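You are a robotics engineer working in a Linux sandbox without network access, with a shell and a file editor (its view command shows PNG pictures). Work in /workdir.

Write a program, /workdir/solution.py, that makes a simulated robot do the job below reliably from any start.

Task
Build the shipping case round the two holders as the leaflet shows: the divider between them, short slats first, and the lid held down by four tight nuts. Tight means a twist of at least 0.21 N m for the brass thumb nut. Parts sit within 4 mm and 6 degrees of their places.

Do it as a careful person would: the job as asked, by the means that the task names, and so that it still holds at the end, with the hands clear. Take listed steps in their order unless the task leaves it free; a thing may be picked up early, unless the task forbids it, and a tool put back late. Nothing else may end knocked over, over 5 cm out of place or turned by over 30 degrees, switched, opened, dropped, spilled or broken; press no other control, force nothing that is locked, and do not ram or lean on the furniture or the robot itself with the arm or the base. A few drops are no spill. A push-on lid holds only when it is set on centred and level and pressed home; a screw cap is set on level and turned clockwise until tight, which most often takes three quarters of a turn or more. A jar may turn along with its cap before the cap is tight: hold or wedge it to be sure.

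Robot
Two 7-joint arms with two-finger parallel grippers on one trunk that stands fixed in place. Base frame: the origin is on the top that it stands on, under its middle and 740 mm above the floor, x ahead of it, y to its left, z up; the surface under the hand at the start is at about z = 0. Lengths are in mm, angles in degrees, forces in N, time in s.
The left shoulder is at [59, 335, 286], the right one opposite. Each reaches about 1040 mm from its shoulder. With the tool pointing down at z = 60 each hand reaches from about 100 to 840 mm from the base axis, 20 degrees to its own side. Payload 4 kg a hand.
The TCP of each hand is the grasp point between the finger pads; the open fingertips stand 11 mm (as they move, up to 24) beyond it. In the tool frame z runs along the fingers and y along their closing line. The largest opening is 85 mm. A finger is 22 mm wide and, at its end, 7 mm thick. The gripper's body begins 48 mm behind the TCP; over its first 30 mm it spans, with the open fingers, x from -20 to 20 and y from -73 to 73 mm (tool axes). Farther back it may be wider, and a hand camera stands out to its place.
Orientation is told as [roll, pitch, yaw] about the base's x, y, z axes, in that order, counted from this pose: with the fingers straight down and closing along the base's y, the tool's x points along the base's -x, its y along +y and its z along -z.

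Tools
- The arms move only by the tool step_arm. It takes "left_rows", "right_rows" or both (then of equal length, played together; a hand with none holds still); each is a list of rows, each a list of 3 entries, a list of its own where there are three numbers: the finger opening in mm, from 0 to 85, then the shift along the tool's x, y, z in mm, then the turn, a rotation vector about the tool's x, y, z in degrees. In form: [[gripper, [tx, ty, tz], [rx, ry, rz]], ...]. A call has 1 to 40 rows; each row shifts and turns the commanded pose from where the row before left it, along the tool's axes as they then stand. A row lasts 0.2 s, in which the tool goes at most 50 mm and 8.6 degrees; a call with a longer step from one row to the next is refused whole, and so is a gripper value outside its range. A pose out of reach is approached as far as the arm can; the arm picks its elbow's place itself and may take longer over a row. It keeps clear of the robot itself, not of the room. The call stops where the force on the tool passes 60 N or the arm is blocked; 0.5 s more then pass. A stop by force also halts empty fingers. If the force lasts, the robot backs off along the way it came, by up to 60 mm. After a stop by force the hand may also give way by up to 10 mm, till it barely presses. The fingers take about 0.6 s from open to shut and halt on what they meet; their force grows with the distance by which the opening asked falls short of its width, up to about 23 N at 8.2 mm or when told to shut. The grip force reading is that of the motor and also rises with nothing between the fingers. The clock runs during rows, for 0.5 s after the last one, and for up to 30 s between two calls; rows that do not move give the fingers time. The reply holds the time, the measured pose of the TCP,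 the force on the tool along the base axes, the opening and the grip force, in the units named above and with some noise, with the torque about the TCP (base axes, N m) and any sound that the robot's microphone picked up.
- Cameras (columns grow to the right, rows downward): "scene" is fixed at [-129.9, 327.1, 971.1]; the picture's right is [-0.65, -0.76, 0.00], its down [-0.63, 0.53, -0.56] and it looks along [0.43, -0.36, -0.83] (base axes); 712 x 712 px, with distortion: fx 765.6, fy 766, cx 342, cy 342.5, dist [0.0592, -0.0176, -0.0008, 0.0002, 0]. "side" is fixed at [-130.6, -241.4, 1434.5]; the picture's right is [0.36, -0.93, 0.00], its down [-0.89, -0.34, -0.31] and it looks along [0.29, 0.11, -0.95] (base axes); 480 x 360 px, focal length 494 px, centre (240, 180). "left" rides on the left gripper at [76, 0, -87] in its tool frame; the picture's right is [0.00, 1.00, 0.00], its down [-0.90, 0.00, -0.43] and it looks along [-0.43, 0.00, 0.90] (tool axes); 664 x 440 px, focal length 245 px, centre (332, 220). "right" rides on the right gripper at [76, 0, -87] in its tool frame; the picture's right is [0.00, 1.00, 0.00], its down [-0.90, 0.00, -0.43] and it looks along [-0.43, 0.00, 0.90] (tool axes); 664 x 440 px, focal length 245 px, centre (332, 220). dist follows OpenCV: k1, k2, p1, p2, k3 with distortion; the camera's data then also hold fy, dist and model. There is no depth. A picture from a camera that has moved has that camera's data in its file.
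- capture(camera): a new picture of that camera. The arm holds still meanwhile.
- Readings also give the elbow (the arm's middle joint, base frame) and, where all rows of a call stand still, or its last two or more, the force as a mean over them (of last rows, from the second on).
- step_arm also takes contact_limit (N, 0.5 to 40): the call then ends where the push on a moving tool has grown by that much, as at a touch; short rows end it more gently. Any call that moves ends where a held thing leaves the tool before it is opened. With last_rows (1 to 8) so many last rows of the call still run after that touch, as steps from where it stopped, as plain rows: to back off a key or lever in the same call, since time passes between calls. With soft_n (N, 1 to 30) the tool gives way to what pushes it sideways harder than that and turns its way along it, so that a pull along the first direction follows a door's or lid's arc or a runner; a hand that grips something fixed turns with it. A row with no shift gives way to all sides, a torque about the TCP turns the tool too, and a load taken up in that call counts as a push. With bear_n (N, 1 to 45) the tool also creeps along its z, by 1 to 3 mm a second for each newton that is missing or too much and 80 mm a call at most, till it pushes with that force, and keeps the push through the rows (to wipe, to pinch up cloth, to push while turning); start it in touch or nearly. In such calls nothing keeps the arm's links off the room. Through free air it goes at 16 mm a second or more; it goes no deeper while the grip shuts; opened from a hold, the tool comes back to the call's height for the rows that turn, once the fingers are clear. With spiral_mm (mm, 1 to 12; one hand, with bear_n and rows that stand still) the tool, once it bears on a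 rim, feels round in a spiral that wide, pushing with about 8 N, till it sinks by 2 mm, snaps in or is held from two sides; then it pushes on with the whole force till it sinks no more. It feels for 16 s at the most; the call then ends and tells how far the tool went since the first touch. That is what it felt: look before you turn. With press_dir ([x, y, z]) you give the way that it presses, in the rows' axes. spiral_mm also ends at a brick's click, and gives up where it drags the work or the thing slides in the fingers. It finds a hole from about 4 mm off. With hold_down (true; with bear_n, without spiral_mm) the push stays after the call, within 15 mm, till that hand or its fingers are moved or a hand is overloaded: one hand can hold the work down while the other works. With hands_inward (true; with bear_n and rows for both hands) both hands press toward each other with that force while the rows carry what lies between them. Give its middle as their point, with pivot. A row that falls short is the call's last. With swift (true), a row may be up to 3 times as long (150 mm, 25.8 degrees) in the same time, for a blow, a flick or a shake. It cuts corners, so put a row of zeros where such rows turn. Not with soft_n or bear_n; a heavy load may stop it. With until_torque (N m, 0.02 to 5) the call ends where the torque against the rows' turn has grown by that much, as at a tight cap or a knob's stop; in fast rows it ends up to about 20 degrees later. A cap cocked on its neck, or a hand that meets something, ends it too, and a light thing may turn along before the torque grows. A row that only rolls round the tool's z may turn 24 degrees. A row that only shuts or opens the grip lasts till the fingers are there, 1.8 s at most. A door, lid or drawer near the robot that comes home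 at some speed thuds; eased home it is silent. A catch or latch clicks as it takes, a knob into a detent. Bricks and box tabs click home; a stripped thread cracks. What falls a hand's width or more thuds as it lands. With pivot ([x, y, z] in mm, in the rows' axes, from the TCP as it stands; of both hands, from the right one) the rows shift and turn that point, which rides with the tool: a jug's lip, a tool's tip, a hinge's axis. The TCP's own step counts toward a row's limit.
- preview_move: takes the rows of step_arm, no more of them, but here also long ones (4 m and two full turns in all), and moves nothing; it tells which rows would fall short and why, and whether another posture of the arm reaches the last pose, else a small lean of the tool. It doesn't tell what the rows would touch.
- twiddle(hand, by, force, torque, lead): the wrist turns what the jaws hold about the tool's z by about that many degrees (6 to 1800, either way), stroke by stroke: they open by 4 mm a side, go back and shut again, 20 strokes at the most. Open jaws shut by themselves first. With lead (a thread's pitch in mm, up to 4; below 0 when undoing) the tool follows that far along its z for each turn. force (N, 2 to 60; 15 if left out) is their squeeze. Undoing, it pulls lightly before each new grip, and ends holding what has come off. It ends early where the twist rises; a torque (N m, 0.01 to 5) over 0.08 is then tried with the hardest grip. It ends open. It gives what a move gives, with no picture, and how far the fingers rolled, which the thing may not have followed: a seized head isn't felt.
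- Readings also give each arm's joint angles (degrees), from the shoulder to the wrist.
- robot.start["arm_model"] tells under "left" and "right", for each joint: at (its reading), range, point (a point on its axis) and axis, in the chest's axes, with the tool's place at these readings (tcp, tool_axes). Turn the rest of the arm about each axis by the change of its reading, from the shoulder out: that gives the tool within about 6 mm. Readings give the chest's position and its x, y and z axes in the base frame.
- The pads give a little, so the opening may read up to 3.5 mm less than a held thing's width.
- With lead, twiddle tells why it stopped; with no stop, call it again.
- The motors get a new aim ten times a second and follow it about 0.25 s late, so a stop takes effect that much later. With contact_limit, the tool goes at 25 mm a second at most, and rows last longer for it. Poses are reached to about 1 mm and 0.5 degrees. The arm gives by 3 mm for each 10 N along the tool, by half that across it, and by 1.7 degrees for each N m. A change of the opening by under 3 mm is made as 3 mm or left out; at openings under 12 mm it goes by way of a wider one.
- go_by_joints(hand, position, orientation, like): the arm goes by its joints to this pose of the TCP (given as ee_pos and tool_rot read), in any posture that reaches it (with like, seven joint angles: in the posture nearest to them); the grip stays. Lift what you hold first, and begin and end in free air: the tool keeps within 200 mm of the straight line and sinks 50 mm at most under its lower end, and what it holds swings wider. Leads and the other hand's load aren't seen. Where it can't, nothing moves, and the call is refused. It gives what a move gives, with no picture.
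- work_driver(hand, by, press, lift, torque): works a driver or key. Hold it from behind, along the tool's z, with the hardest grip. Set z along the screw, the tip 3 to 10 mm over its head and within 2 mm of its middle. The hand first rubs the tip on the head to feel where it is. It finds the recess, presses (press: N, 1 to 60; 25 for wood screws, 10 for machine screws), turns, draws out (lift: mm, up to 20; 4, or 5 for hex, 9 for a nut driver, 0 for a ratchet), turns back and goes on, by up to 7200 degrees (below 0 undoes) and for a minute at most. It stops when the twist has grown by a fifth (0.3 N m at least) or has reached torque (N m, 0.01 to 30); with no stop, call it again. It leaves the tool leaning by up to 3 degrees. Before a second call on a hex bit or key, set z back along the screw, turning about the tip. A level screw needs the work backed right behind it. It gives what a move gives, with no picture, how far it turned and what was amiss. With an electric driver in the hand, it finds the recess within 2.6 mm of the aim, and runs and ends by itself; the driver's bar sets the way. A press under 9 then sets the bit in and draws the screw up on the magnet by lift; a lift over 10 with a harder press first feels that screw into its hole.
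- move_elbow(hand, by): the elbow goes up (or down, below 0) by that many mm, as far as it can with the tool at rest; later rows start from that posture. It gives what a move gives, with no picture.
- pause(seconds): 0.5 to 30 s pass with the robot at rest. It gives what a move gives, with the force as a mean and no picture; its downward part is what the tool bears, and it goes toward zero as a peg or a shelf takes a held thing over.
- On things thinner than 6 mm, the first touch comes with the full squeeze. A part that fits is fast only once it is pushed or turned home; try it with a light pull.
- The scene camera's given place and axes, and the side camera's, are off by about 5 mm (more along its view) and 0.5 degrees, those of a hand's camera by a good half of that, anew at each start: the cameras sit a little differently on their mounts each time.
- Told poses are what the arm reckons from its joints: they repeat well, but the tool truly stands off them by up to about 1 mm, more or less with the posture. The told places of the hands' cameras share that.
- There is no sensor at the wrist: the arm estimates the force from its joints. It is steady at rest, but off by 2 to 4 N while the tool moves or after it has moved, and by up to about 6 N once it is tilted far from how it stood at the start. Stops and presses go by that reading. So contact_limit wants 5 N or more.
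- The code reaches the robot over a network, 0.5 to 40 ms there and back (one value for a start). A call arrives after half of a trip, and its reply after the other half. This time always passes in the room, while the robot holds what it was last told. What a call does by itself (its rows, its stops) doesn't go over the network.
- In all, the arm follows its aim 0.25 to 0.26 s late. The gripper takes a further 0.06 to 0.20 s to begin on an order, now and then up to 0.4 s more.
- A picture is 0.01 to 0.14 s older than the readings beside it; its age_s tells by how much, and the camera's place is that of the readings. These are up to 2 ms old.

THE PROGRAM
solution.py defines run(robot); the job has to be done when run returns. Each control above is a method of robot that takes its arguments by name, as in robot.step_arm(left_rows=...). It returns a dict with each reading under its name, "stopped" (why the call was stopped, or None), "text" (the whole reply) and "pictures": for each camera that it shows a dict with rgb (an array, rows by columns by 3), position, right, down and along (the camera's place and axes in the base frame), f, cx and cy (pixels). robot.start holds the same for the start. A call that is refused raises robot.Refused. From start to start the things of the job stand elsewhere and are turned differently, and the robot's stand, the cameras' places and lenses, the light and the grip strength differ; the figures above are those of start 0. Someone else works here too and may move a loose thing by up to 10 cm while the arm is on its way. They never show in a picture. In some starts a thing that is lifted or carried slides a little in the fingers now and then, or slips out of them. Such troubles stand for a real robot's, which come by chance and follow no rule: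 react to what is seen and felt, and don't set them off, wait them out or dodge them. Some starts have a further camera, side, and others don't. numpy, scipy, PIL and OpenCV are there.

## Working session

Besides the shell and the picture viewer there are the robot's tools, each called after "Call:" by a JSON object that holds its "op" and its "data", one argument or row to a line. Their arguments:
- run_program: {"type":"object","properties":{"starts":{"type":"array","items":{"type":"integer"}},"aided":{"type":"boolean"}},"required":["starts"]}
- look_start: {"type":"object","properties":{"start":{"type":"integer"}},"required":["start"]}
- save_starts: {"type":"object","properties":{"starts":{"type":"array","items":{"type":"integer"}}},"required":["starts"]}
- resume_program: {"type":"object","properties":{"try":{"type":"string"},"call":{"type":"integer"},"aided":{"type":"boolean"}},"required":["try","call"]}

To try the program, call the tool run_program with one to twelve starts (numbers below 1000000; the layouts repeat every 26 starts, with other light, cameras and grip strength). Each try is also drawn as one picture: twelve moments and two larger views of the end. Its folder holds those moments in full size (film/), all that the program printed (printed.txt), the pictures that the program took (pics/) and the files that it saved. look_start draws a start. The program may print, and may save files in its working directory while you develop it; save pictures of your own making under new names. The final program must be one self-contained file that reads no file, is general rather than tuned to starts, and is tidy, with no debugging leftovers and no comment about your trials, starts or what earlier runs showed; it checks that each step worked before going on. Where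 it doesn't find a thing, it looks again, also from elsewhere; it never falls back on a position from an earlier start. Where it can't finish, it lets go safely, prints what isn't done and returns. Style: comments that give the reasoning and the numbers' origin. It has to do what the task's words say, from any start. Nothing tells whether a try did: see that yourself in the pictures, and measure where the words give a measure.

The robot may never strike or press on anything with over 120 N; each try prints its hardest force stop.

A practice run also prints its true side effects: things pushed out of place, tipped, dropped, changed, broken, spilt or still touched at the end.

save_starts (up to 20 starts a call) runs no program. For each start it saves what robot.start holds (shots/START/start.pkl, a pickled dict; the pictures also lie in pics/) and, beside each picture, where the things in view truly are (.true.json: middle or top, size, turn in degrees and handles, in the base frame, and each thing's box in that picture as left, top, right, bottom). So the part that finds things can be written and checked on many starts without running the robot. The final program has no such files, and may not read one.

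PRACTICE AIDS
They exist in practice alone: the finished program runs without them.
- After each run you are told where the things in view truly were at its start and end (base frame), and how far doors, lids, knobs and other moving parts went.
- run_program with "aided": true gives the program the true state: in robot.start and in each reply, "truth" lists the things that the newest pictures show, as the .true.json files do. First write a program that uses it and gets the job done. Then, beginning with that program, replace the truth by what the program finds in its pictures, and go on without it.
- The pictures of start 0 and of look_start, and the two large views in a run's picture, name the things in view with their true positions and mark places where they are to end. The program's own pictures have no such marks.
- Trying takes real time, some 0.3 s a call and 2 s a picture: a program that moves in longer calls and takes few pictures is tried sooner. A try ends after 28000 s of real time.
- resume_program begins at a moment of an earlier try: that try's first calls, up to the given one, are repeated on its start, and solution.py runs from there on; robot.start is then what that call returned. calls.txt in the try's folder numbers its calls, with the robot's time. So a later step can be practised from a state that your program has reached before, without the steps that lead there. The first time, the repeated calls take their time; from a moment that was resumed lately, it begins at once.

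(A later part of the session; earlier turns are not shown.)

```bash
cd /workdir && cat dev/p4_job.py
```

```text
# ---------------------------------------------------------------- planning

def pinch(bottom, top, width, tilt):
    """The tool on an upright bar: as deep as 3 mm over its bottom, so that the bar doesn't swing
    in the pads (which are 22 mm wide), and leaning by tilt with the pads centred on the bar."""
    tip = bottom + 3 + 11 * np.sin(np.radians(tilt))
    return pose(-(top - tip) / 2 * np.tan(np.radians(tilt)), 0, tip, pitch=tilt) @ DOWN @ pose(z=-tip_reach(width))


def grasps(shape, awkward):
    """Tool poses in the part's frame, each with a cost. A lean of about 20 degrees lifts the camera
    over the part, and lets the arm fold far enough to reach the table beside its own shoulder.
    The awkward ones are for a part that can't be had by the others."""
    turns, offsets = [pose(), pose(yaw=180)], (-30, 30) if awkward else (0,)
    if shape is HOLDER:                 # by a wide board, which leans outward
        wall = pose(0, 35.6, 140, roll=-HOLDER_TAPER)
        return [(turn @ wall @ flip @ pose(pitch=tilt) @ DOWN, abs(tilt) / 30)
                for turn in turns for flip in turns for tilt in ((-15, 27) if awkward else (0, 15))]
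    if shape is DIVIDER:
        return [(turn @ pose(z=DIVIDER_HEIGHT - 2, pitch=tilt) @ DOWN, 0)
                for turn in turns for tilt in ((-18, 18) if awkward else (0,))]
    if shape is NUT:
        return [(pose(yaw=yaw) @ pinch(-0.5, NUT_HEIGHT, shape.width, tilt), tilt / 15)
                for yaw in range(0, 360, 20) for tilt in ((15, 28) if awkward else (0,))]
    bottom, top = (LID_THICKNESS, HANDLE_TOP) if shape is LID else (0, SLAT_HEIGHT)
    return [(turn @ pose(x=offset) @ pinch(bottom, top, shape.width, tilt), abs(tilt - 20) / 25)
            for turn in turns for offset in offsets for tilt in (0, 10, 20, 27, 34)]


def odd_grasps(part):
    """Every way to close the fingers on a part, however it lies: the tool's pose in the part's
    frame, the width gripped, and a cost for leaning, for gripping off the middle and for a shallow grip."""
    middle = part.shape.edges[:, :3].mean(axis=0)
    for hold, width in part.shape.holds:
        for pitch, yaw, depth in itertools.product(range(0, 360, 15), (0, 180), (-1, 2.5, 6, 10)):
            grasp = hold @ pose(pitch=pitch) @ pose(z=depth - tip_reach(width), yaw=yaw)
            lean = 1 + (part.pose @ grasp)[2, 2]
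            yield grasp, width, 4 * lean + np.linalg.norm(hold[:3, 3] - middle) / 50 + (10 - depth) / 8


def tipping_grasps(shape):
    """The ways to grip a fallen nut so that it can be set down a quarter turn nearer to upright: the tool's pose,
    the width gripped, a cost, and the nut as it is to rest then, both posed in its present frame. The tool leans
    one way to take it and the other way to set it down; both times a corner of the pads is 2 mm over the table."""
    k = NUT_SHAPES.index(shape)
    for yaw in range(0, 1 if shape.period else 360, 20):
        tipped = Part(NUT_SHAPES[k - 1], pose(yaw=yaw) @ NUT_LIES[k] @ inverse(NUT_LIES[k - 1]))
        for lean, flip in ((60, 0), (50, 0), (40, 180), (30, 180)):
            after, before = 2 + 11 * np.cos(np.radians(lean)), 2 + 11 * np.sin(np.radians(lean))
            tip = pose(yaw=yaw) @ pose(after - carry(NUT_LIES[k - 1], 10 * Z)[2], 0, before, pitch=lean)
            yield tip @ pose(z=tip_reach(NUT.width), yaw=flip) @ DOWN, NUT.width, (60 - lean) / 20, tipped


def moving_grasps(nut):
    """The same for the grips by which it is only moved. As it may lean on something, it is
    set down in any lie in which the tool stands steeply enough and clear of the table."""
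    for (grasp, width, cost), (k, lie) in itertools.product(odd_grasps(nut), enumerate(NUT_LIES)):
        rest = NUT_LIES[1] @ inverse(lie)
        if stands_well(inverse(rest) @ grasp, width):
            yield grasp, width, 5.5 + k / 2 + cost, Part(NUT_SHAPES[k], rest)


def prying_grasps():
    """The ways to grip the divider where it lies with an edge off the table: the tool's pose, the width gripped,
    a cost, and the grasp that comes of it. One finger goes under that edge and both close on it askew; as it is
    lifted it turns flat to the pads. Pads with a friction of 0.6 would squeeze it out from 62 degrees on."""
    rims = [pose(x, 0, DIVIDER_HEIGHT, pitch=180) for x in (-36, 0, 36)]
    rims += [pose(50 * side, 0, z, pitch=-90 * side) for side in (-1, 1) for z in (70, 90, 110, 128)]
    for end, rim, under, askew, depth, yaw in itertools.product((pose(), DIVIDER.flip), rims, (-1, 1),
                                                                (20, 32, 44, 55), (7, 12), (0, 180)):
        width = (DIVIDER.width + depth * np.sin(np.radians(askew))) / np.cos(np.radians(askew))
        corner = end @ rim @ pose(y=under * DIVIDER.width / 2, roll=-under * askew)
        yield (corner @ pose(0, -under * width / 2, depth - tip_reach(width), yaw=yaw), width,
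               (askew / 45) ** 4 + (12 - depth) / 5, rim @ pose(z=depth - tip_reach(DIVIDER.width), yaw=yaw))


def stands_well(tool, width):
    """Whether the fingers clear the table and the tool leans by 63 degrees at most, which keeps
    the wrist and the forearm above the table's things."""
    return tool[2, 2] < -0.45 and carry(tool, hand_points(round(width)))[:, 2].min() > 1.5


def upward(tool):
    """The steepest way up in the plane of the pads: along it the fingers slide clear of a part."""
    return unit(Z - tool[2, 1] * tool[:3, 1])


# meeting: where the hand holds the part out and the grasp by which the other one takes it, if it changes hands;
# tipped: how it is set down again, if it is a fallen nut; settled: the grasp that it turns into, if it is pried up;
# shove: the shift by which it is only pushed, if it has no room for the fingers
Plan = collections.namedtuple("Plan", "cost arm part grasp width opening meeting tipped settled shove",
                              defaults=[None] * 4)


class Step:
    """One part to put in. seat is its pose in the case's frame; its underside meets what guides
    it at the height entry, and it is let go at the height release."""

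    def __init__(self, shape, seat, entry, release=None):
        self.shape, self.name, self.seat, self.entry = shape, shape.name, seat, entry
        self.release = seat[2, 3] if release is None else release


class Centring:
    """The divider in its slot, which is to be set over to its seat in the middle."""
    shape, name = None, "centring of the divider"

    def __init__(self, seat):
        self.seat = seat


class Tightening:
    """A nut on its rod that is to be run down to its seat and tightened."""
    shape, name = None, "tightening of a nut"

    def __init__(self, seat):
        self.seat, self.down = seat, False


def leaflet_steps():
    steps = [Step(DIVIDER, pose(z=FLOOR_TOP), RAIL_TOP), Centring(pose(z=FLOOR_TOP))]
    steps += [Step(HOLDER, pose(0, side * HOLDER_Y, FLOOR_TOP), BLOCK_TOP) for side in (1, -1)]
    # No finger fits beside the holders, so a slat is let go just over their rims, once the rods
    # are right through it; they guide it the rest of the way.
    free = HOLDER_HEIGHT + FLOOR_TOP - 1
    for layer in range(3):
        z = FLOOR_TOP + 2 * layer * SLAT_HEIGHT
        steps += [Step(SHORT, pose(0, side * ROD_Y, z), ROD_TOP, free) for side in (1, -1)]
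        steps += [Step(LONG, pose(side * ROD_X, 0, z + SLAT_HEIGHT, yaw=90), ROD_TOP, free) for side in (1, -1)]
    steps.append(Step(LID, pose(z=LID_SEAT, yaw=90), ROD_TOP))
    for x, y in RODS:
        steps += [Step(NUT, pose(x, y, THREAD_TOP), ROD_TOP), Tightening(pose(x, y, NUT_SEAT))]
    return steps


# x, y, z, pitch and yaw for the left hand, mirrored for the right one. The camera looks on its half
# of the table from all round, which is what shows how it is mounted.
SURVEY = [(400, 470, 270, 25, 10), (500, 400, 320, 15, 70), (420, 430, 290, 0, 150),
          (410, 250, 260, 10, 130), (330, 170, 270, 20, 60), (480, 130, 330, 20, 0)]
# How far a fit may move a part between the flat pads, if it is held fast and if it has slid
STEADY, SLID = (1.0, 0.7, 0.7, 0.3, 0.3, 0.4), (4, 1.0, 3, 0.3, 4, 0.5)
NEARLY = (1, 1, 0.3, 0.1, 0.1, 0.5)     # how far a fit may move the case once it is nearly right
SEATED = (1.5, 1.5, 1, 0.5, 0.5, 1)     # the play that a part has in the case
ASTRAY = (3, 3, 3, 2, 2, 2)             # how far a fit may move a part that may lie any way
DIVIDER_LEANS = (0, 1.5, -1.5, 3, -3, 4.5, -4.5)        # its slot is 5.6 mm wider than it is
HOVER, STAND_OFF = 42, 130              # a hand pauses this far from a part, and from the other hand's
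TIGHT, TWIST_NOISE = 0.21, 0.07         # N m: what the task asks of a nut, and the scatter of a reading
STROKE = 330                            # the last joint's range is 350 degrees
BOARDS = [HOLDER, DIVIDER, LID, SHORT, LONG]        # the tall ones are looked for first, since they hide the others


# ---------------------------------------------------------------- the job

class Job:
    def __init__(self, robot):
        self.arms = [Arm(robot, "right"), Arm(robot, "left")]
        self.mishaps = (Trouble, robot.Refused)
        self.steps = leaflet_steps()    # those still to do
        self.case = None
        self.built = []                 # parts in the case, posed in its frame
        self.tight = []                 # tightenings that no later one has put in doubt
        self.loose = []                 # parts on the table
        self.fixed = joined()           # all else that takes up room
        self.stale = list(self.arms)    # the arms whose half of the table wants a new look
        self.busy = self.arms[0]
        self.taken_from = None          # where the part in the fingers lay, unless it has changed hands
        self.awaited = None             # the step whose part has been over its place, but not yet seen in it
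        self.tried = []                 # the grasps that were tried for this step
        self.setbacks = 0               # of this step
        # The arms' columns, the camera mast and the wall behind the table
        for x, y, _ in [arm.shoulder for arm in self.arms] + [(0, 0, 0)]:
            self.keep_clear_of(box((x - 50, x + 50), (y - 50, y + 50), (0, 340)))
        self.keep_clear_of(box((670, 900), (-1000, 1000), (0, 1000)))

    # ---- what is where

    def keep_clear_of(self, solid):
        self.fixed = joined(self.fixed, solid)
        for arm in self.arms:
            arm.keep_out = self.fixed

    def in_case(self):
        return moved(solids_of(self.built), self.case.pose)

    def rods(self):
        return carry(self.case.pose, [(x, y, z) for x, y in RODS for z in np.linspace(40, ROD_TOP - 2, 24)])

    def obstacles(self, but=None):
        parts = [part for part in self.loose + [self.case] if part is not but]
        return joined(solids_of(parts), self.in_case(), self.fixed)

    def lying(self, shape):
        return [part for part in self.loose if part.shape.name == shape.name]

    def missing(self, shape):
        return sum(step.shape is shape for step in self.steps) - len(self.lying(shape))

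    def lid_is_on(self):
        return any(part.shape is LID for part in self.built)

    def other(self, arm):
        return self.arms[arm is self.arms[0]]

    def make_way_for(self, arm):
        self.busy = arm
        self.other(arm).park()

    def survey(self, arm):
        """Looks over the arm's half of the table and notes afresh what lies there. After each
        setback it looks from other places."""
        self.make_way_for(arm)
        arm.grip, views = 85.0, []
        aside = carry(pose(yaw=137 * self.setbacks), min(12 * self.setbacks, 36) * X)
        tools = [pose(x, y * arm.side, z, 0, pitch, yaw * arm.side) @ DOWN for x, y, z, pitch, yaw in SURVEY]
        if arm.slipped_at is not None:  # and from all round the place where something fell
            spot = pose(np.clip(arm.slipped_at[0], 340, 440), np.clip(arm.slipped_at[1], -520, 520), 310)
            middle = arm.middle_yaw(spot @ DOWN)
            tools += [spot @ pose(yaw=middle - turn * arm.side) @ pose(x=-90) @ DOWN for turn in range(150, -151, -60)]
        for tool in (shifted(tool, aside) for tool in tools):
            if arm.strain(tool) < 1:
                arm.travel(tool)
                views.append(arm.look())
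        if not arm.calibrated:
            arm.mount, sightings = calibrate(views)
            if sightings < 25:
                raise Trouble(f"the {arm.name} camera saw too few holes to be calibrated")
            arm.calibrated = True
            for view in views:
                view.camera = view.told @ twist(arm.mount)
        self.find_case(views)
        self.find_parts(arm, views)
        if self.other(arm).calibrated:  # both halves have been seen
            self.find_strays(views)
        if self.awaited:
            self.find_in_case(self.awaited, views)
        if all(self.missing(shape) <= 0 for shape in ([NUT] if self.lid_is_on() else BOARDS)):
            arm.slipped_at = None

    def outline(self):
        """The parts in it hide more and more of the case, so it is looked for by all that shows from above."""
        rows = np.vstack([placed(part.shape.edges, part.pose) for part in [Part(CASE, pose())] + self.built])
        return Shape("case", [rows[~hidden(rows[:, :3], 2000 * Z, solids_of(self.built))]])

    def find_case(self, views):
        whole, fits = self.outline(), []
        guesses = [part.pose for part in candidates(whole, views, (230, 580, -300, 300), 6)]
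        for guess in guesses + ([self.case.resting()] if self.case else []):
            guess = guess @ pose(yaw=180 * (guess[0, 0] < 0))       # it looks the same both ways round
            solids = moved(solids_of(self.built), guess)
            nearer = fit(whole, guess, views, solids=solids, reaches=(10, 7, 4)).resting()
            fits += [fit(whole, start, views, solids=solids) for start in (guess, nearer)]
        best = max(fits, key=lambda part: part.support, default=None)
        if best is None or best.support < CASE.least:
            raise Trouble("the case wasn't found")
        best.shape = CASE
        if self.case is None:           # the leaflet stands behind it, a little to a side, and leans back
            fits = [fit(LEAFLET, pose(*best.pose[:2, 3] + (94, aside), pitch=30), views, (6, 6, 0.1, 0.1, 0.5, 1),
                        best.solids(), FAR) for aside in range(-80, 81, 8)]
            self.keep_clear_of(max(fits, key=lambda part: part.support).solids())
        self.case = best

    def find_parts(self, arm, views):
        middle = self.case.pose[1, 3]
        region = (110, 660, *sorted(middle + np.array([-110, TABLE_Y + 30]) * arm.side))
        self.loose = [part for part in self.loose if (part.pose[1, 3] - middle) * arm.side < 0]
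        for shape in BOARDS + [NUT]:
            count = sum(step.shape is shape for step in self.steps)
            if count == 0:
                continue
            others = [part for part in self.loose if part not in self.lying(shape)]
< truncated lines 271-635 >
...uct(aside, aside, (15, 70))]
        farthest = max(hover[0, 3], self.case.pose[0, 3] + ROD_X) if arm.load.shape is NUT else np.inf
        tools = [tool for tool in tools if arm.strain(tool) < 0.97 and arm.polar(tool)[0] > UPRIGHT
                 and tool[0, 3] <= farthest
                 and clearance(carry(tool, np.vstack([hand_points(20), corners])), self.fixed) > 30]
        sights, seen, chosen = [sight(tool) for tool in tools], sight(hover), []
        while tools and len(chosen) < 2 and (not chosen or seen.min() < 0.02):
            k = np.argmax([np.sum(np.sqrt(seen + more)) for more in sights])
            chosen.append(tools.pop(k))
            seen = seen + sights.pop(k)
        return sorted(chosen, key=lambda tool: apart(tool, arm.tool))

    def misfit(self, arm, seat):
        """How far the held part's feet are off their places sideways, and their heights."""
        feet = carry(inverse(self.case.pose) @ arm.tool @ arm.load.pose, arm.load.shape.feet)
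        return np.linalg.norm((feet - carry(seat, arm.load.shape.feet))[:, :2], axis=1).max(), feet[:, 2]

    def line_up(self, arm, step):
        """Brings the held part to just over where it begins to engage; gives the seat aimed at."""
        view = self.locate_load(arm)
        _, seat = self.easiest(self.seats(arm, step, arm.load.pose), arm.yaw(arm.tool))
        if seat is None:
            raise Trouble(f"the {step.shape.name} can't be brought to its place in this grip")
        views = []
        for tool in self.vantages(arm, view, self.tool_at(seat, arm.load.pose, TRAVEL_Z)):
            arm.travel(tool)
            views.append(arm.look())
        self.locate_case(views)
        self.awaited = step
        arm.travel(self.tool_at(seat, arm.load.pose, TRAVEL_Z))
        views.append(self.locate_load(arm))
        self.locate_case(views)
        if step.entry < ROD_TOP:
            if arm.feel(self.tool_at(seat, arm.load.pose, step.entry + 16)):
                raise Trouble(f"the {step.shape.name} met something on its way down")
            self.locate_case(views + [self.locate_load(arm)])
        # The joints stick by about 0.6 mm, so the aim is corrected in short moves that all go down.
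        for gap in (9, 5, 3, 2):
            arm.feel(self.tool_at(seat, arm.load.pose, step.entry + gap))
            if gap < 9 and self.misfit(arm, seat)[0] < 0.8:
                break
        return seat

    def insert(self, arm, step):
        """Lowers the held part onto what guides it and lets go; False if it didn't engage."""
        seat = self.line_up(arm, step)
        drops = step.release > step.seat[2, 3]
        for force in (TOUCH, 1.5 * TOUCH, 2 * TOUCH):
            arm.feel(self.tool_at(seat, arm.load.pose, step.release - (0 if drops else 3)), force)
            self.locate_load(arm)
            off, heights = self.misfit(arm, seat)
            if off < 4 and heights.max() < step.release + (8 if drops else 4):
                arm.load = None
                arm.set_grip(step.shape.width + 8)
                arm.move(arm.aloft(shifted(arm.tool, 30 * Z)))
                return True
            if off > 4 or heights.min() > step.entry - 4:
                break                   # it stands on the rim; if it only rubs, it is aimed anew and pushed on
        arm.feel(shifted(arm.tool, (step.entry + 5 - heights.min()) * Z), 2 * TOUCH)
        arm.move(arm.aloft(arm.tool))
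        return False

    def in_place(self, step, views, to_beat=()):
        """Whether the pictures show the step's part in the case. The divider may lean in its slot until the
        holders stand beside it, and a slat may hang askew on the rods until the next layer lands on it."""
        leans = [pose(roll=lean) for lean in (DIVIDER_LEANS if step.shape is DIVIDER else (0,))]
        lifts = np.arange(8, step.release - step.seat[2, 3] + 1, 8)
        hangs = [pose(z=lift, pitch=lean) for lift in lifts for lean in (0, 3.5, -3.5)]
        seat, least = self.case.pose @ step.seat, max([0.6, *to_beat])
        return any(fit(step.shape, seat @ guess, views, SEATED, self.in_case()).support > least
                   for guess in leans + hangs)

    def put_in(self, step):
        arm = self.fetch(step)
        if not any(self.insert(arm, step) for _ in range(4)):
            raise Trouble(f"the {step.shape.name} doesn't go in")
        if not self.in_place(step, [arm.look()]):
            arm.move(shifted(arm.tool, (-40, 0, 40)))
            if not self.in_place(step, [arm.look()]):
                raise Trouble(f"the {step.shape.name} isn't to be seen in its place")

    def divider_offset(self, arm, seat):
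        """How far along its slot the divider stands off its seat, by pictures of both its faces."""
        tools = [self.case.resting() @ pose(yaw=yaw) @ pose(-50, 0, 250) @ DOWN for yaw in (70, 110, 250, 290)]
        views = []
        for tool in sorted(tools, key=arm.yaw):
            if arm.strain(tool) < 1:
                arm.travel(tool)
                views.append(arm.look())
        self.locate_case(views)
        guesses = [self.case.pose @ seat @ pose(x, roll=lean) for x in range(-8, 9, 4) for lean in DIVIDER_LEANS]
        divider = max((fit(DIVIDER, guess, views, SEATED, self.case.solids()) for guess in guesses),
                      key=lambda part: part.support)
        if divider.support < DIVIDER.least - 0.1:
            raise Trouble("the divider isn't to be seen in its slot")
        return carry(inverse(self.case.pose) @ divider.pose, DIVIDER_HEIGHT * Z)[0]

    def shift_divider(self, arm, seat, shift):
        """Lifts the divider a little and sets it down that much farther along its slot. The joints
        stick by about 0.6 mm, so this is repeated until the readings show that the hand went so far."""
        tool = min((self.case.resting() @ seat @ grasp for grasp, _ in grasps(DIVIDER, False)), key=arm.strain)
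        opening, along = arm.grip, self.case.pose[:3, 0]
        arm.travel(shifted(tool, HOVER * Z))
        if arm.feel(tool):
            raise Trouble("the fingers met something on the way to the divider")
        arm.set_grip(0)
        aim = shifted(arm.tool, shift * along)
        for _ in range(10):
            arm.feel(shifted(aim, 5 * Z))
            arm.feel(shifted(aim, -1.5 * Z))
            if abs((arm.tool - aim)[:3, 3] @ along) < 0.3:
                break
        arm.set_grip(opening)

    def centre(self, step):
        """The long slats pass the divider's ends with 2 mm to spare, but the hand that set it in saw it
        only edge-on. So it is measured and set over, until it is right to well within that."""
        arm = self.busy
        arm.grip = DIVIDER.width + 34   # its top may lean 11 mm to either side
        for tolerance in (0.6, 0.7, 0.9, 1.2):
            offset = self.divider_offset(arm, step.seat)
            if abs(offset) < tolerance:
                print(f"The divider stands {abs(offset):.1f} mm from the middle.")
                return
            self.shift_divider(arm, step.seat, -offset)
        raise Trouble("the divider doesn't stay in the middle")

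    # ---- the nuts

    @staticmethod
    def holds_fast(arm):
        """Turns the nut with the full grip, in small steps. Once it stands still, its corners (it is 2 mm
        wider over them, every 45 degrees) force the pads apart. The twist is greatest as they leave a flat,
        so when they have passed from one corner to the next, the nut has had all that the fingers can
        give. Gives the greatest twist read, or None if the nut just turned on."""
        openings, twists, fast = [arm.opening], [], False
        while len(twists) < 7 or (len(twists) < 30 and (np.ptp(openings[-8:]) > 0.7 or max(twists[-2:]) > 0.3)):
            arm.roll(7, THREAD_PITCH)
            fast |= any(min(corner, arm.opening) > flat + 1 for corner, flat in itertools.combinations(openings, 2))
            openings.append(arm.opening)
            twists.append(arm.twist)
            if fast and max(twists) > TIGHT + TWIST_NOISE:
                break
        return max(twists) if fast else None

    def locate_nut(self, step, views, play):
        """The nut on its rod, at whatever height; play is how far off the rod's place it may be."""
        guesses = [self.case.pose @ shifted(step.seat, lift * Z) for lift in (0, 4, THREAD_TOP - NUT_SEAT)]
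        nut = max((fit(NUT, guess, views, (play, play, 4, 0.3, 0.3, 0.01), reaches=FAR)
                   for guess in guesses), key=lambda part: part.support)
        if nut.support < NUT.least - 0.1:
            raise Trouble("the nut isn't to be seen on its rod")
        return nut.pose

    def tighten(self, step):
        """Runs the nut down and tightens it, in strokes as long as the wrist's range."""
        arm = max(self.arms, key=lambda arm: arm.side * step.seat[1, 3])
        self.make_way_for(arm)
        grasp = self.case.pose @ step.seat @ pinch(0.5, NUT_HEIGHT, NUT.width, 0)
        first_yaw = arm.middle_yaw(grasp) + STROKE / 2 + 8 * arm.side

        def turned():
            return (first_yaw - arm.yaw(arm.tool) + 10) % 360 - 10

        def check_hold():
            if abs(arm.opening - NUT.width - 1) > 3:
                raise Trouble("the fingers have no hold on the nut")

        def look_from_both_sides():
            """Two pictures half a turn apart place the nut against the very axis that the hand turns about."""
            views = [arm.look()]
            arm.roll(-turned() if turned() > 130 else 180)
            return self.locate_nut(step, views + [arm.look()], 3)

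        arm.grip = NUT.width + 9
        arm.travel(pose(*grasp[:3, 3] + 40 * Z, yaw=first_yaw - 180) @ DOWN)
        nut = look_from_both_sides()
        grasp = pose(*nut[:2, 3], grasp[2, 3], yaw=first_yaw) @ DOWN
        # Until it is nearly down by its height in the pictures, or the twist rises, it is just spun. After that the
        # strokes are short: fingers that slip round and round a tight nut squeeze it out, and the case with it.
        to_go, stiff = 0 if step.down else 360 * (nut[2, 3] - NUT_SEAT) / THREAD_PITCH, False
        for _ in range(30):             # seven whole strokes take it down
            if arm.feel(grasp):
                raise Trouble("the fingers met something beside the nut")
            arm.set_grip(0)
            check_hold()
            wary = stiff or to_go < STROKE
            reached = self.holds_fast(arm) if wary else None
            if reached is not None:
                break
            self.steps += self.tight    # it draws the stack together, which may slacken the others
            self.tight = []
            stiff = arm.roll(70 if wary else STROKE, THREAD_PITCH, until_torque=3.6 * TWIST_NOISE)
            check_hold()
            to_go -= turned()
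            arm.set_grip(NUT.width + 9)
            arm.roll(-turned())
        else:
            raise Trouble("the nut doesn't get tight")
        arm.set_grip(NUT.width + 9)
        arm.move(shifted(arm.tool, 40 * Z))
        gap = look_from_both_sides()[2, 3] - NUT_SEAT
        print(f"A nut stands fast at {reached:.2f} N m, {gap:.1f} mm from its seat.")
        if gap > 3:
            raise Trouble("the nut binds before it is down")
        if reached < TIGHT:
            raise Trouble("the fingers slip on the nut before it is tight")
        step.down = True

    # ---- the whole job

    def finish(self, step):
        self.steps.remove(step)
        self.awaited, self.tried, self.setbacks = None, [], 0
        if isinstance(step, Tightening):
            self.tight.append(step)
            next(part for part in self.built if part.shape is NUT and apart(part.pose, step.seat) < 1).pose = step.seat
        elif isinstance(step, Step):
            self.built.append(Part(step.shape, step.seat))
        if step.shape is LID:           # nuts are small and hide easily; now the table is clear
            self.stale = list(self.arms)

    def free_place(self, arm):
        """Where the held part has most room on the table, and can well be taken up again."""
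        solids, bulk, held = self.obstacles(), arm.bulk(), inverse(arm.load.pose)
        onward = [grasp for grasp, *_ in tipping_grasps(arm.load.shape)] if arm.load.shape is NUT_SHAPES[1] else [held]

        def merit(place):
            def strain(grasp):
                return max(arm.strain(place @ grasp), arm.strain(shifted(place @ grasp, TRAVEL_Z * Z)))
            return clearance(carry(place @ held, bulk), solids) - 300 * max(strain(held), min(map(strain, onward))) ** 8

        ys = self.case.pose[1, 3] + arm.side * np.linspace(200, TABLE_Y - PLATE_Y, 6)
        return max((pose(x, y, yaw=yaw) for x in range(250, 551, 60) for y in ys for yaw in range(0, 360, 45)),
                   key=merit)

    def put_back(self, arm):
        """Sets the held part down, where it was taken from if that will do, and gives it as it then lies.
        It goes down slowly all the way, since it may hang otherwise than is thought."""
        self.make_way_for(arm)
        load, place = arm.load, self.free_place(arm) if self.taken_from is None else self.taken_from
        arm.travel(arm.aloft(place @ inverse(load.pose)))
        self.awaited = None
        arm.feel(shifted(place @ inverse(load.pose), -2 * Z))
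        arm.load = None
        return Part(load.shape, place)

    def clear_hands(self):
        """Empties the hands and lifts them."""
        for arm in self.arms:
            if arm.load:
                self.put_back(arm)
            if arm.grip == 0:
                arm.set_grip(min(arm.opening + 9, 85))
            if differ(arm.tool, arm.aloft(arm.tool)):
                arm.move(arm.aloft(arm.tool))

    def attempt(self):
        """Does the next step, after a new look round if one is due."""
        try:
            self.clear_hands()
            while self.stale:
                self.survey(self.stale[0])
                self.stale = [arm for arm in self.stale if arm is not self.busy]
            step = self.steps[0]
            {Step: self.put_in, Centring: self.centre, Tightening: self.tighten}[type(step)](step)
            self.finish(step)
        except self.mishaps as trouble:
            print(f"Looking again: {trouble}.")
            self.setbacks += 1
            other = self.other(self.busy)
            self.stale = [self.busy, other] if other in self.stale or self.setbacks > 1 else [self.busy]

    def run(self):
        while self.steps and self.setbacks < 7:
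            self.attempt()
        try:
            self.clear_hands()
            for arm in self.arms:
                arm.park()
        except self.mishaps as trouble:
            print(f"The hands couldn't be put away: {trouble}.")
        left = [step.name for step in self.steps]
        print(f"Not done: {', '.join(left)}." if left else "The case is built and its four nuts are tight.")


def run(robot):
    Job(robot).run()
```

```bash
cd /workdir && sed -n 265,640p dev/p4_job.py
```

```text
        self.loose = [part for part in self.loose if (part.pose[1, 3] - middle) * arm.side < 0]
        for shape in BOARDS + [NUT]:
            count = sum(step.shape is shape for step in self.steps)
            if count == 0:
                continue
            others = [part for part in self.loose if part not in self.lying(shape)]
            solids = joined(solids_of(others), self.in_case(), self.case.solids(), self.fixed)
            guesses = candidates(shape, views, region, 2 * count + 5)
            if self.lid_is_on():        # from now on a nut may have fallen
                guesses += nut_candidates(views, region, solids)
            for part in detect(guesses, views, count, solids):
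                self.loose = [old for old in self.loose if old in others or apart(old.pose, part.pose) > 12] + [part]

    def find_strays(self, views):
        """A part that is missing has fallen over, or onto something. There its edges may show poorly,
        so less is asked of them once the work has got stuck."""
        shapes = [shape for shape in BOARDS if self.missing(shape) > 0]
        strays = stray_edges(views, self.loose, self.obstacles()) if shapes else []
        leniency = 0.04 * np.clip(self.setbacks - 2, 0, 3)
        for shape in shapes:
            self.loose += detect_astray(shape, views, strays, self.missing(shape), self.obstacles(), leniency)
        x, y, _ = self.case.pose[:3, 3]
        for level, dx, dy in ((NUT_SEAT, 70, 108), (LID_SEAT + HANDLE_TOP, 14, 54)):      # the lid and its handle
            if self.lid_is_on() and self.missing(NUT) > 0:
                guesses = nut_candidates(views, (x - dx, x + dx, y - dy, y + dy), self.obstacles(), level)
                self.loose += detect(guesses, views, self.missing(NUT), self.obstacles())

    def find_in_case(self, step, views):
        """A part that was lost over its place counts as put in if it shows there more plainly than anywhere else."""
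        seat, others = self.case.pose @ step.seat, sum(later.shape is step.shape for later in self.steps) - 1
        rivals = [part for part in self.lying(step.shape) if apart(part.pose, seat) > 8]
        rivals.sort(key=lambda part: -part.support)
        if self.in_place(step, views, [part.support for part in rivals[others:]]):
            self.loose = [part for part in self.loose if part not in self.lying(step.shape)] + rivals[:others]
            self.finish(step)

    @staticmethod
    def locate_part(part, views, solids):
        """Brings the pose of a loose part up to date."""
        new = fit(part.shape, part.resting(), views, ASTRAY if part.astray else LYING, solids, FAR)
        if new.support < part.shape.least - (0.2 if part.astray else 0.1) or woodenness(new, views, solids) < 0.6:
            raise Trouble(f"the {part.shape.name} isn't where it was")
        part.pose = new.pose

    def locate_case(self, views):
        """Brings the case's pose up to date. The newest picture has to bear that out by itself, if
        it shows enough, or else the case was moved after the others were taken. Once the lid is on,
        only the rods' tips are left of its own edges: enough to take up the lid's play, but no more."""
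        solids, shape = self.in_case(), self.outline() if self.lid_is_on() else CASE
        new = fit(shape, self.case.resting(), views, solids=solids, reaches=FAR)
        support = new.support
        if len(views) > 1 and len(usable_edges(views[-1], shape.edges, new.pose, solids)) > 40:
            support = fit(shape, new.pose, views[-1:], NEARLY, solids, (2.5, 1.5, 1.5)).support
        if min(support, new.support) < CASE.least:
            raise Trouble("the case isn't where it was")
        if shape is not CASE:
            guesses = [new.pose @ pose(*(HOLE_RADIUS - ROD_RADIUS) * way) for way in (0 * X, X, -X, Y, -Y)]
            new = max((fit(CASE, guess, views, NEARLY, solids) for guess in guesses), key=lambda part: part.support)
        self.case = new

    @staticmethod
    def locate_load(arm):
        """Takes a picture and finds how the part now lies in the fingers. One picture tells little of
        its depth and swing between the pads, so it counts as unmoved unless another pose fits better,
        and the more so the farther off that is."""
        view = arm.look()
        shape, held, inside = arm.load.shape, arm.load.pose, [view.in_hand()]
        best = fit(shape, held, inside, STEADY)
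        down = unit(-arm.tool[2, :3] * (1, 0, 1))       # the way its weight draws it between the pads
        guesses = [pose(*slide * down + 12 * Z, pitch=swing) @ pose(z=-12) @ held
                   for slide in (0, 6, 12) for swing in ((0, -8, 8, -16, 16) if best.support < 0.6 else (0,))]

        def merit(part):
            change = np.linalg.norm(untwist(inverse(held) @ part.pose).reshape(2, 3), axis=1)
            return part.support - change @ (0.005, 0.025)

        other = max((fit(shape, guess, inside, SLID, reaches=(10, *FAR)) for guess in guesses), key=merit)
        if merit(other) > merit(best) + 0.08:
            best = other
        if best.support < 0.35:
            raise Trouble(f"the {shape.name} can't be made out in the fingers")
        arm.load, view.load = best, best.solids()
        return view

    # ---- taking a part from the table

    def tool_at(self, seat, held, height):
        """The tool's pose that has the held part over its seat, with its underside at that height."""
        return self.case.pose @ shifted(seat, (height - seat[2, 3]) * Z) @ inverse(held)

    def seats(self, arm, step, held):
        """The part fits either way round (a nut any way): for each way that the arm can manage in
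        this grip, its cost, the tool's yaw and the seat."""
        options = []
        solids = joined(self.case.solids(), self.in_case(), self.fixed)
        for yaw in range(0, 360, step.shape.period or 20):
            seat = step.seat @ pose(yaw=yaw)
            low, high = (self.tool_at(seat, held, z) for z in (step.release, TRAVEL_Z + 10))
            strain = max(arm.strain(low), arm.strain(high))
            if strain < 1 and clearance(carry(low, hand_points(round(step.shape.width) + 8)), solids) > 0.5:
                options.append((3 * strain ** 12, arm.yaw(high), seat))
        return options

    @staticmethod
    def easiest(seats, yaw):
        """Cost and pose of the best of the seats for a tool that comes from this yaw."""
        return min(((cost + abs(there - yaw) / 400, seat) for cost, there, seat in seats),
                   key=lambda option: option[0], default=(np.inf, None))

    def approaches(self, arm, part, grasp, width):
        """The finger openings that have room on the way to this grasp, each after its cost."""
        frame = part.resting()
        tool = frame @ grasp
        if not stands_well(tool, width):
            return
        strain = max(arm.strain(tool), arm.strain(shifted(tool, TRAVEL_Z * Z)))
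        if strain > 1:
            return
        repeats = sum(3 * (not differ(tool, earlier)) + (apart(tool, earlier) < 20) / 2 for earlier in self.tried)
        way, solids = [shifted(tool, back * upward(tool)) for back in (0, HOVER / 2, HOVER)], self.obstacles(but=part)
        # The part's edges and the rods would pass between the hand's points, so they are tested against its solids.
        thin = np.vstack([carry(frame, part.shape.edges[:, :3]), self.rods()])
        thin = np.vstack([carry(inverse(there), thin) for there in way])
        for opening in {min(round(width) + spare, 85) for spare in (20, 13, 8, 6)}:
            points = np.vstack([carry(there, hand_points(opening)) for there in way])
            # The fingers' tapered backs may nudge a neighbour by 2 mm; their blunt tips have to miss the part.
            room = min(clearance(points, solids) + 2, (opening - width) / 2)
            if room > 0 and points[:, 2].min() > 1.5 and clearance(thin, hand_solids(opening)) > 1:
                yield 3 * strain ** 12 + repeats + 7 / (room + 0.5), opening

    def in_reach(self, arm, parts):
        """The parts on the arm's side of the case, or on it."""
        return [part for part in parts if arm.calibrated and (part.pose[1, 3] - self.case.pose[1, 3]) * arm.side > -110]

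    def direct_plans(self, step, parts, awkward):
        """The ways for one hand to take one of the parts and set it in."""
        width = step.shape.width
        for arm in self.arms:
            near = self.in_reach(arm, parts)
            for grasp, cost in grasps(step.shape, awkward) if near else []:
                seats = self.seats(arm, step, inverse(grasp))
                for part in near if seats else []:
                    effort = cost + self.easiest(seats, arm.yaw(part.pose @ grasp))[0]
                    effort += 2 * (step.shape is NUT and step.seat[1, 3] * arm.side < 0)    # each hand its own rods
                    for more, opening in self.approaches(arm, part, grasp, width):
                        yield Plan(effort + more, arm, part, grasp, width, opening)

    def tipping_plans(self, nuts):
        """The ways to take one of the nuts that don't lie upright. If it can't be tipped where it is,
        it is first moved."""
        for arm in self.arms:
            for nut in self.in_reach(arm, nuts):
                for grasp, width, cost, tipped in [*tipping_grasps(nut.shape), *moving_grasps(nut)]:
                    for more, opening in self.approaches(arm, nut, grasp, width):
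                        yield Plan(3 + cost + more, arm, nut, grasp, width, opening, tipped=tipped)

    def takes(self, arm, step):
        """The grasps in which the arm can set the step's part in, each with a cost."""
        return [(take, cost + awkward) for awkward in (False, True) for take, cost in grasps(step.shape, awkward)
                if self.seats(arm, step, inverse(take))]

    def meetings(self, plan, takes):
        """The plan with each of the ways to pass its part on to the other hand, which may use one of the takes. The
        hands meet over the middle of the table, pointing down and toward each other, each wrist on its own side."""
        giver, taker, width = plan.arm, self.other(plan.arm), round(plan.part.shape.width)
        grasp = plan.grasp if plan.settled is None else plan.settled
        for take, cost in takes:
            room = min(clearance(carry(inverse(grasp) @ take @ pose(z=-back), hand_points(width + 20)),
                                 hand_solids(plan.opening)) for back in (0, HOVER / 2))
            wrists, ahead = carry(grasp, -WRIST * Z) - carry(take, -WRIST * Z), grasp[:3, 2] + take[:3, 2]
            if room < 10 or np.linalg.norm(wrists) < 220 or np.linalg.norm(ahead) < 0.05:
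                continue
            turn = Rotation.align_vectors([giver.side * Y, -Z], [wrists, ahead], [np.inf, 1])[0]
            facing = twist(np.r_[0, 0, 0, turn.as_rotvec(degrees=True)]) @ pose(*-take[:3, 3])
            for x, z, yaw in itertools.product((340, 420), (340, 420), (-30, 0, 30)):
                frame = pose(x, 0, z, yaw=yaw) @ facing
                strain = max(arm.strain(frame @ tool @ pose(z=-back)) for back in (0, STAND_OFF)
                             for arm, tool in ((giver, grasp), (taker, take)))
                if strain < 0.95:
                    yield plan._replace(cost=plan.cost + cost + 3 * strain ** 6 + 20 / room + abs(yaw) / 100,
                                        meeting=(frame @ grasp, take))

    def two_handed_plans(self, step, parts):
        """The best few ways for one hand to take a part as it can and pass it to the other."""
        for arm in self.arms:
            takes = self.takes(self.other(arm), step)
            picks = [Plan(cost + more, arm, part, grasp, width, opening)
                     for part in self.in_reach(arm, parts) for grasp, width, cost in odd_grasps(part)
                     for more, opening in sorted(self.approaches(arm, part, grasp, width))[:1]]
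            ways = (list(self.meetings(plan, takes)) for plan in sorted(picks, key=lambda plan: plan.cost))
            yield from itertools.chain(*itertools.islice(filter(None, ways), 20))

    def prying_plans(self, step, parts):
        """The ways to pry up the divider. Unless that is by an end, the other hand has to take it over."""
        for arm in self.arms:
            takes = self.takes(self.other(arm), step)
            for part, (grasp, width, cost, settled) in itertools.product(self.in_reach(arm, parts), prying_grasps()):
                for more, opening in sorted(self.approaches(arm, part, grasp, width))[:1]:
                    plan = Plan(2 + cost + more, arm, part, grasp, width, opening, settled=settled)
                    upright = settled[2, 2] < -0.9 and self.seats(arm, step, inverse(settled))
                    yield from [plan] if upright else self.meetings(plan, takes)

    def shoving_plans(self, slats):
        """The ways to push one of the slats along by its end, until it stands out past what lies beside it. It has
        to stay on the table, where an arm can fold to it. The nearly shut fingers go 7 mm down its end face."""
        for arm in self.arms:
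            for slat, way, shift in itertools.product(self.in_reach(arm, slats), (-1, 1), (40, 75, 110)):
                frame, solids = slat.resting(), self.obstacles(but=slat)
                points, shove = carry(frame, slat.shape.edges[:, :3]), way * shift * unit(frame[:3, 0] * (1, 1, 0))
                room = min(clearance(points + part_way, solids) for part_way in np.linspace(0 * X, shove, 9))
                x, y, _ = (points + shove - self.case.pose[1, 3] * Y).T
                if room < min(clearance(points, solids), 4) - 2 or x.mean() < 200 or np.abs(y).max() > TABLE_Y:
                    continue
                end = pose(*points.mean(axis=0)[:2], points[:, 2].max() - 7, yaw=angles(frame)[2])
                for aside, yaw in itertools.product((-5, 0, 5), (0, 180)):
                    tool = end @ pose(-way * (slat.shape.feet[0, 0] + 31), aside, tip_reach(6), yaw=yaw) @ DOWN
                    there, grasp = shifted(tool, shove), inverse(frame) @ tool
                    if arm.strain(there) < 1 and clearance(carry(there, hand_points(6)), solids) > 2:
                        yield from (Plan(5 - shift / 100 + more, arm, slat, grasp, 0, opening, shove=shove)
                                    for more, opening in self.approaches(arm, slat, grasp, 0) if opening == 6)

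    def plan(self, step):
        """The simplest plan with most room to spare. The less simple ones count too after setbacks, or if
        it costs over 5, which is when the fingers would rub. A part that has gone astray is taken first,
        since it may lie on others."""
        def poor():
            return all(plan.cost > 5 for plan in plans)

        parts = self.lying(step.shape)
        for group in ([part for part in parts if part.astray and self.setbacks < 4], parts):
            ready = [part for part in group if part.shape is step.shape]
            plans = list(self.direct_plans(step, ready, False))
            if poor() or self.setbacks > 1:
                plans += self.direct_plans(step, ready, True)
            if ready and (poor() or self.setbacks > 2):
                plans += self.two_handed_plans(step, ready)
            if step.shape is DIVIDER and poor():
                plans += self.prying_plans(step, [part for part in group if part.astray])
            if step.shape in (SHORT, LONG) and group is parts and poor():
                plans += self.shoving_plans(group)
            plans += self.tipping_plans([part for part in group if part not in ready])
            if plans:
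                return min(plans, key=lambda plan: plan.cost)
        raise Trouble(f"no {step.shape.name} can be had")

    def seize(self, arm, part, grasp, width, back, solids):
        """Closes the fingers on the part, coming from the direction back. It may have been moved since
        it was last seen, so it is found again from afar, from close by and between the open fingers."""
        def aim(distance=0):
            return shifted(part.pose @ grasp, distance * back)

        views = [arm.look()]
        self.locate_part(part, views, solids)
        if np.linalg.norm((aim(HOVER) - arm.tool)[:3, 3]) > 20:
            arm.move(aim(HOVER))
            views.append(arm.look())
            self.locate_part(part, views[-1:], solids)
            self.locate_part(part, views, solids)
        if arm.feel(aim()):
            raise Trouble(f"the fingers met something on the way to the {part.shape.name}")
        self.locate_part(part, [arm.look()] + views[-1:], solids)
        if np.linalg.norm((aim() - arm.tool)[:3, 3]) > 1.2:
            arm.feel(aim())
        arm.set_grip(0)
        # A part that is gripped askew begins to turn flat; a tapered one is met where it is widest.
        if not (width + part.shape.width) / 2 - 2.8 < arm.opening < 1.07 * width + 2.8:
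            raise Trouble(f"the fingers didn't close on the {part.shape.name}")
        # Closing has squared the part to the pads; only its place in their plane is as it was.
        x, _, z, _, swing, _ = untwist(inverse(arm.tool) @ aim())
        arm.load = Part(part.shape, pose(x, 0, z, pitch=swing) @ inverse(grasp))

    def nut_way(self, arm):
        """A nut that falls bounces and rolls, and under the leaflet it can't be had. So it is first drawn
        back from the leaflet and then brought up to the case, and low over the table if there is room."""
        x, y, _ = (self.case.pose - arm.tool)[:3, 3]
        back, along = min(x, 0) * X, (y - np.clip(y, -PLATE_Y - 110, PLATE_Y + 110)) * Y
        shifts = [*np.linspace(0, back, 5), *np.linspace(back, back + along, 5)[1:]]
        bulk, solids = arm.bulk(), self.obstacles()
        for lift in (40 * Z, TRAVEL_Z * Z):
            way = [shifted(arm.tool, lift + shift) for shift in shifts]
            tools = way + [arm.aloft(way[-1])]
            if all(arm.strain(tool) < 1 and clearance(carry(tool, bulk), solids) > 4 for tool in tools):
                return way
        return []

    def pick(self, plan):
        arm, part, tool = plan.arm, plan.part, plan.part.resting() @ plan.grasp
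        self.make_way_for(arm)
        self.tried.append(tool)
        self.loose.remove(part)
        arm.grip = float(plan.opening)
        arm.travel(arm.aloft(shifted(tool, HOVER * upward(tool))))
        self.seize(arm, part, plan.grasp, plan.width, upward(tool), self.obstacles())
        self.taken_from = part.pose
        if plan.settled is not None:
            arm.load.pose = inverse(plan.settled)
        if part.shape is DIVIDER and not part.astray:       # its stand stays behind
            self.keep_clear_of(box((-45, 45), (-18, 18), (-STAND_BOTTOM, 22), part.pose))
        if not part.astray:
            way = [shifted(arm.tool, 25 * Z)] + (self.nut_way(arm) if part.shape is NUT else [])
            arm.move(*way, arm.aloft(way[-1]))
        elif arm.feel(arm.aloft(shifted(arm.tool, 30 * Z)), 2 * TOUCH):
            raise Trouble(f"the {part.shape.name} is caught on something")

    def push_along(self, plan):
        arm, part = plan.arm, plan.part
        self.make_way_for(arm)
        self.tried.append(part.resting() @ plan.grasp)
        arm.grip = 85.0                 # shut, the fingers would hide the slat
        arm.travel(arm.aloft(self.tried[-1]))
        self.locate_part(part, [arm.look()], self.obstacles(but=part))
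        arm.set_grip(plan.opening)
        arm.move(shifted(part.resting() @ plan.grasp, HOVER * Z))
        if arm.feel(part.resting() @ plan.grasp):
            raise Trouble(f"the fingers met something on the way to the {part.shape.name}")
        arm.feel(shifted(arm.tool, plan.shove))
        arm.move(shifted(arm.tool, -5 * unit(plan.shove)))
        self.survey(arm)

    def hand_over(self, giver, tool, take):
        """The giver holds its part out at that pose and the other hand takes it over."""
        taker = self.other(giver)
        giver.travel(tool)
        with contextlib.suppress(Trouble):      # its own camera may have it edge-on; the taker looks in any case
            self.locate_load(giver)
        part = Part(giver.load.shape, giver.tool @ giver.load.pose, astray=True)
        try:
            taker.grip = part.shape.width + 20
            taker.travel(part.pose @ take @ pose(z=-STAND_OFF))
            self.seize(taker, part, take, part.shape.width, -taker.tool[:3, 2],
                       moved(hand_solids(round(giver.opening)), giver.tool))
            giver.load, self.taken_from, self.busy = None, None, taker
        finally:
            empty = taker if giver.load else giver
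            empty.set_grip(min(empty.opening + 16, 85))
            empty.move(empty.tool @ pose(z=-STAND_OFF))
            empty.park()

    def fetch(self, step):
        """Gets a part for the step into the hand that is to set it in, and gives that arm. A slat that is
        hemmed in is freed first, and a fallen nut is righted; either takes three moves at most."""
        for _ in range(4):
            plan = self.plan(step)
            if plan.shove is not None:
                self.push_along(plan)
                continue
            self.pick(plan)
            if plan.meeting:
                self.hand_over(plan.arm, *plan.meeting)
            if not plan.tipped:
                return self.busy
            plan.arm.load, self.taken_from = Part(plan.tipped.shape, plan.arm.load.pose @ plan.tipped.pose), None
            self.loose.append(self.put_back(plan.arm))
            self.clear_hands()
            if plan.part.astray:        # while it leans, its two faces are hard to tell apart
                self.survey(plan.arm)
        raise Trouble(f"the {step.shape.name} still can't be taken as it lies")

    # ---- putting it in

    def vantages(self, arm, view, hover):
        """Poses near hover from which, with that from hover itself, the camera sees all four rods
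        past the fingers and their load. A nut is kept from over the gap behind the case."""
        rods, corners = self.rods(), carry(arm.load.pose, 1.25 * arm.load.shape.feet)

        def sight(tool):
            there = view.from_tool(tool)
            return (there.sees(rods, self.in_case()) / np.linalg.norm(rods - there.eye, axis=1)).reshape(4, -1).sum(1)

        aside = range(-150, 151, 50)
        tools = [shifted(hover, shift) for shift in itertools.product(aside, aside, (15, 70))]
        farthest = max(hover[0, 3], self.case.pose[0, 3] + ROD_X) if arm.load.shape is NUT else np.inf
        tools = [tool for tool in tools if arm.strain(tool) < 0.97 and arm.polar(tool)[0] > UPRIGHT
                 and tool[0, 3] <= farthest
                 and clearance(carry(tool, np.vstack([hand_points(20), corners])), self.fixed) > 30]
        sights, seen, chosen = [sight(tool) for tool in tools], sight(hover), []
```

```bash
cd /workdir && cp -r runs/066_start189 runs/066_start194 keep/ ; ls keep; cat dev/raw.py tmp/mg.py tmp/callof.py; ls runs/066_start189/pics | grep png | wc -l; ls runs/066_start194/pics | grep png | wc -l
```

```text
042_start31
046_start136
046_start138
046_start142
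046_start144
053_start148
053_start154
053_start156
057_start174
057_start178
066_start189
066_start194
"""views from a final-build run's pictures: R=Raw('046_start142'); R.view(978)"""
exec(open('/workdir/dev/lab.py').read().split("if __name__")[0])
import os
class Raw:
    def __init__(s,name):
        s.dir=('/workdir/keep/' if os.path.isdir('/workdir/keep/'+name) else '/workdir/runs/')+name+'/pics/'
        s.files={int(f.split('_')[0]):f[:-4] for f in os.listdir(s.dir) if f.endswith('.png') and not f.startswith('000')}
        s.ids=sorted(s.files)
        s.holder=pose(76,0,-87); s.holder[:3,:3]=Rotation.from_matrix(np.array([[0,1,0],[-.9026,0,-.4305],[-.4305,0,.9026]]).T).as_matrix()
        s.mounts={}
        for h in ('left','right'):
            s.mounts[h]=np.zeros(6)
            s.mounts[h],n=calibrate([s.view(i) for i in [i for i in s.ids if h in s.files[i]][:6]])
    def view(s,i,opening=85):
        f=s.dir+s.files[i]; pic=json.load(open(f+'.json')); pic['rgb']=cv2.imread(f+'.png')[...,::-1]
        v=View(pic,s.holder,s.mounts[s.files[i].split('_')[1]],opening); v.id=i; v.rgb=pic['rgb']; return v
def fake_job(n_done):
    job=Job.__new__(Job); job.steps=leaflet_steps(); job.case=None; job.built=[]; job.tight=[]; job.loose=[]; job.fixed=joined(); job.arms=[]
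    job.tried=[]; job.setbacks=0; job.awaited=None
    for name,side in (('right',-1),('left',1)):
        a=Arm.__new__(Arm); a.name,a.side=name,side; a.shoulder=np.array([59.,335*side,286]); a.calibrated=True; a.load=None; a.opening=85; job.arms.append(a)
    for x, y, _ in [arm.shoulder for arm in job.arms] + [(0, 0, 0)]:
        job.keep_clear_of(box((x - 50, x + 50), (y - 50, y + 50), (0, 340)))
    job.keep_clear_of(box((670, 900), (-1000, 1000), (0, 1000)))
    for st in job.steps[:n_done]: job.finish(st)
    return job
import cv2,glob,sys,numpy as np,os
d=sys.argv[1]; d=('/workdir/keep/' if os.path.isdir('/workdir/keep/'+d) else '/workdir/runs/')+d
ims=[]
for i in sys.argv[2].split(','):
    im=cv2.imread(glob.glob(d+'/pics/%03d_*.png'%int(i))[0]); im=cv2.resize(im,(531,352),interpolation=cv2.INTER_AREA); cv2.putText(im,i,(5,20),0,.6,(255,255,0),2); ims.append(im)
while len(ims)%3: ims.append(ims[0]*0)
cv2.imwrite('/workdir/tmp/o.png',np.vstack([np.hstack(ims[k:k+3]) for k in range(0,len(ims),3)]))
import sys,os,glob
d='/workdir/runs/'+sys.argv[1]
ids=sorted(int(os.path.basename(f).split('_')[0]) for f in glob.glob(d+'/pics/*.png')); ids=[i for i in ids if i]
L=[l.split() for l in open(d+'/calls.txt')]; caps=[int(l[0]) for l in L if l[-1]=='capture']
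m=dict(zip(ids,caps))
a,b=m[int(sys.argv[2])],m[int(sys.argv[3])]
print('; '.join(' '.join(l) for l in L[a-1:b]))
322
297
```

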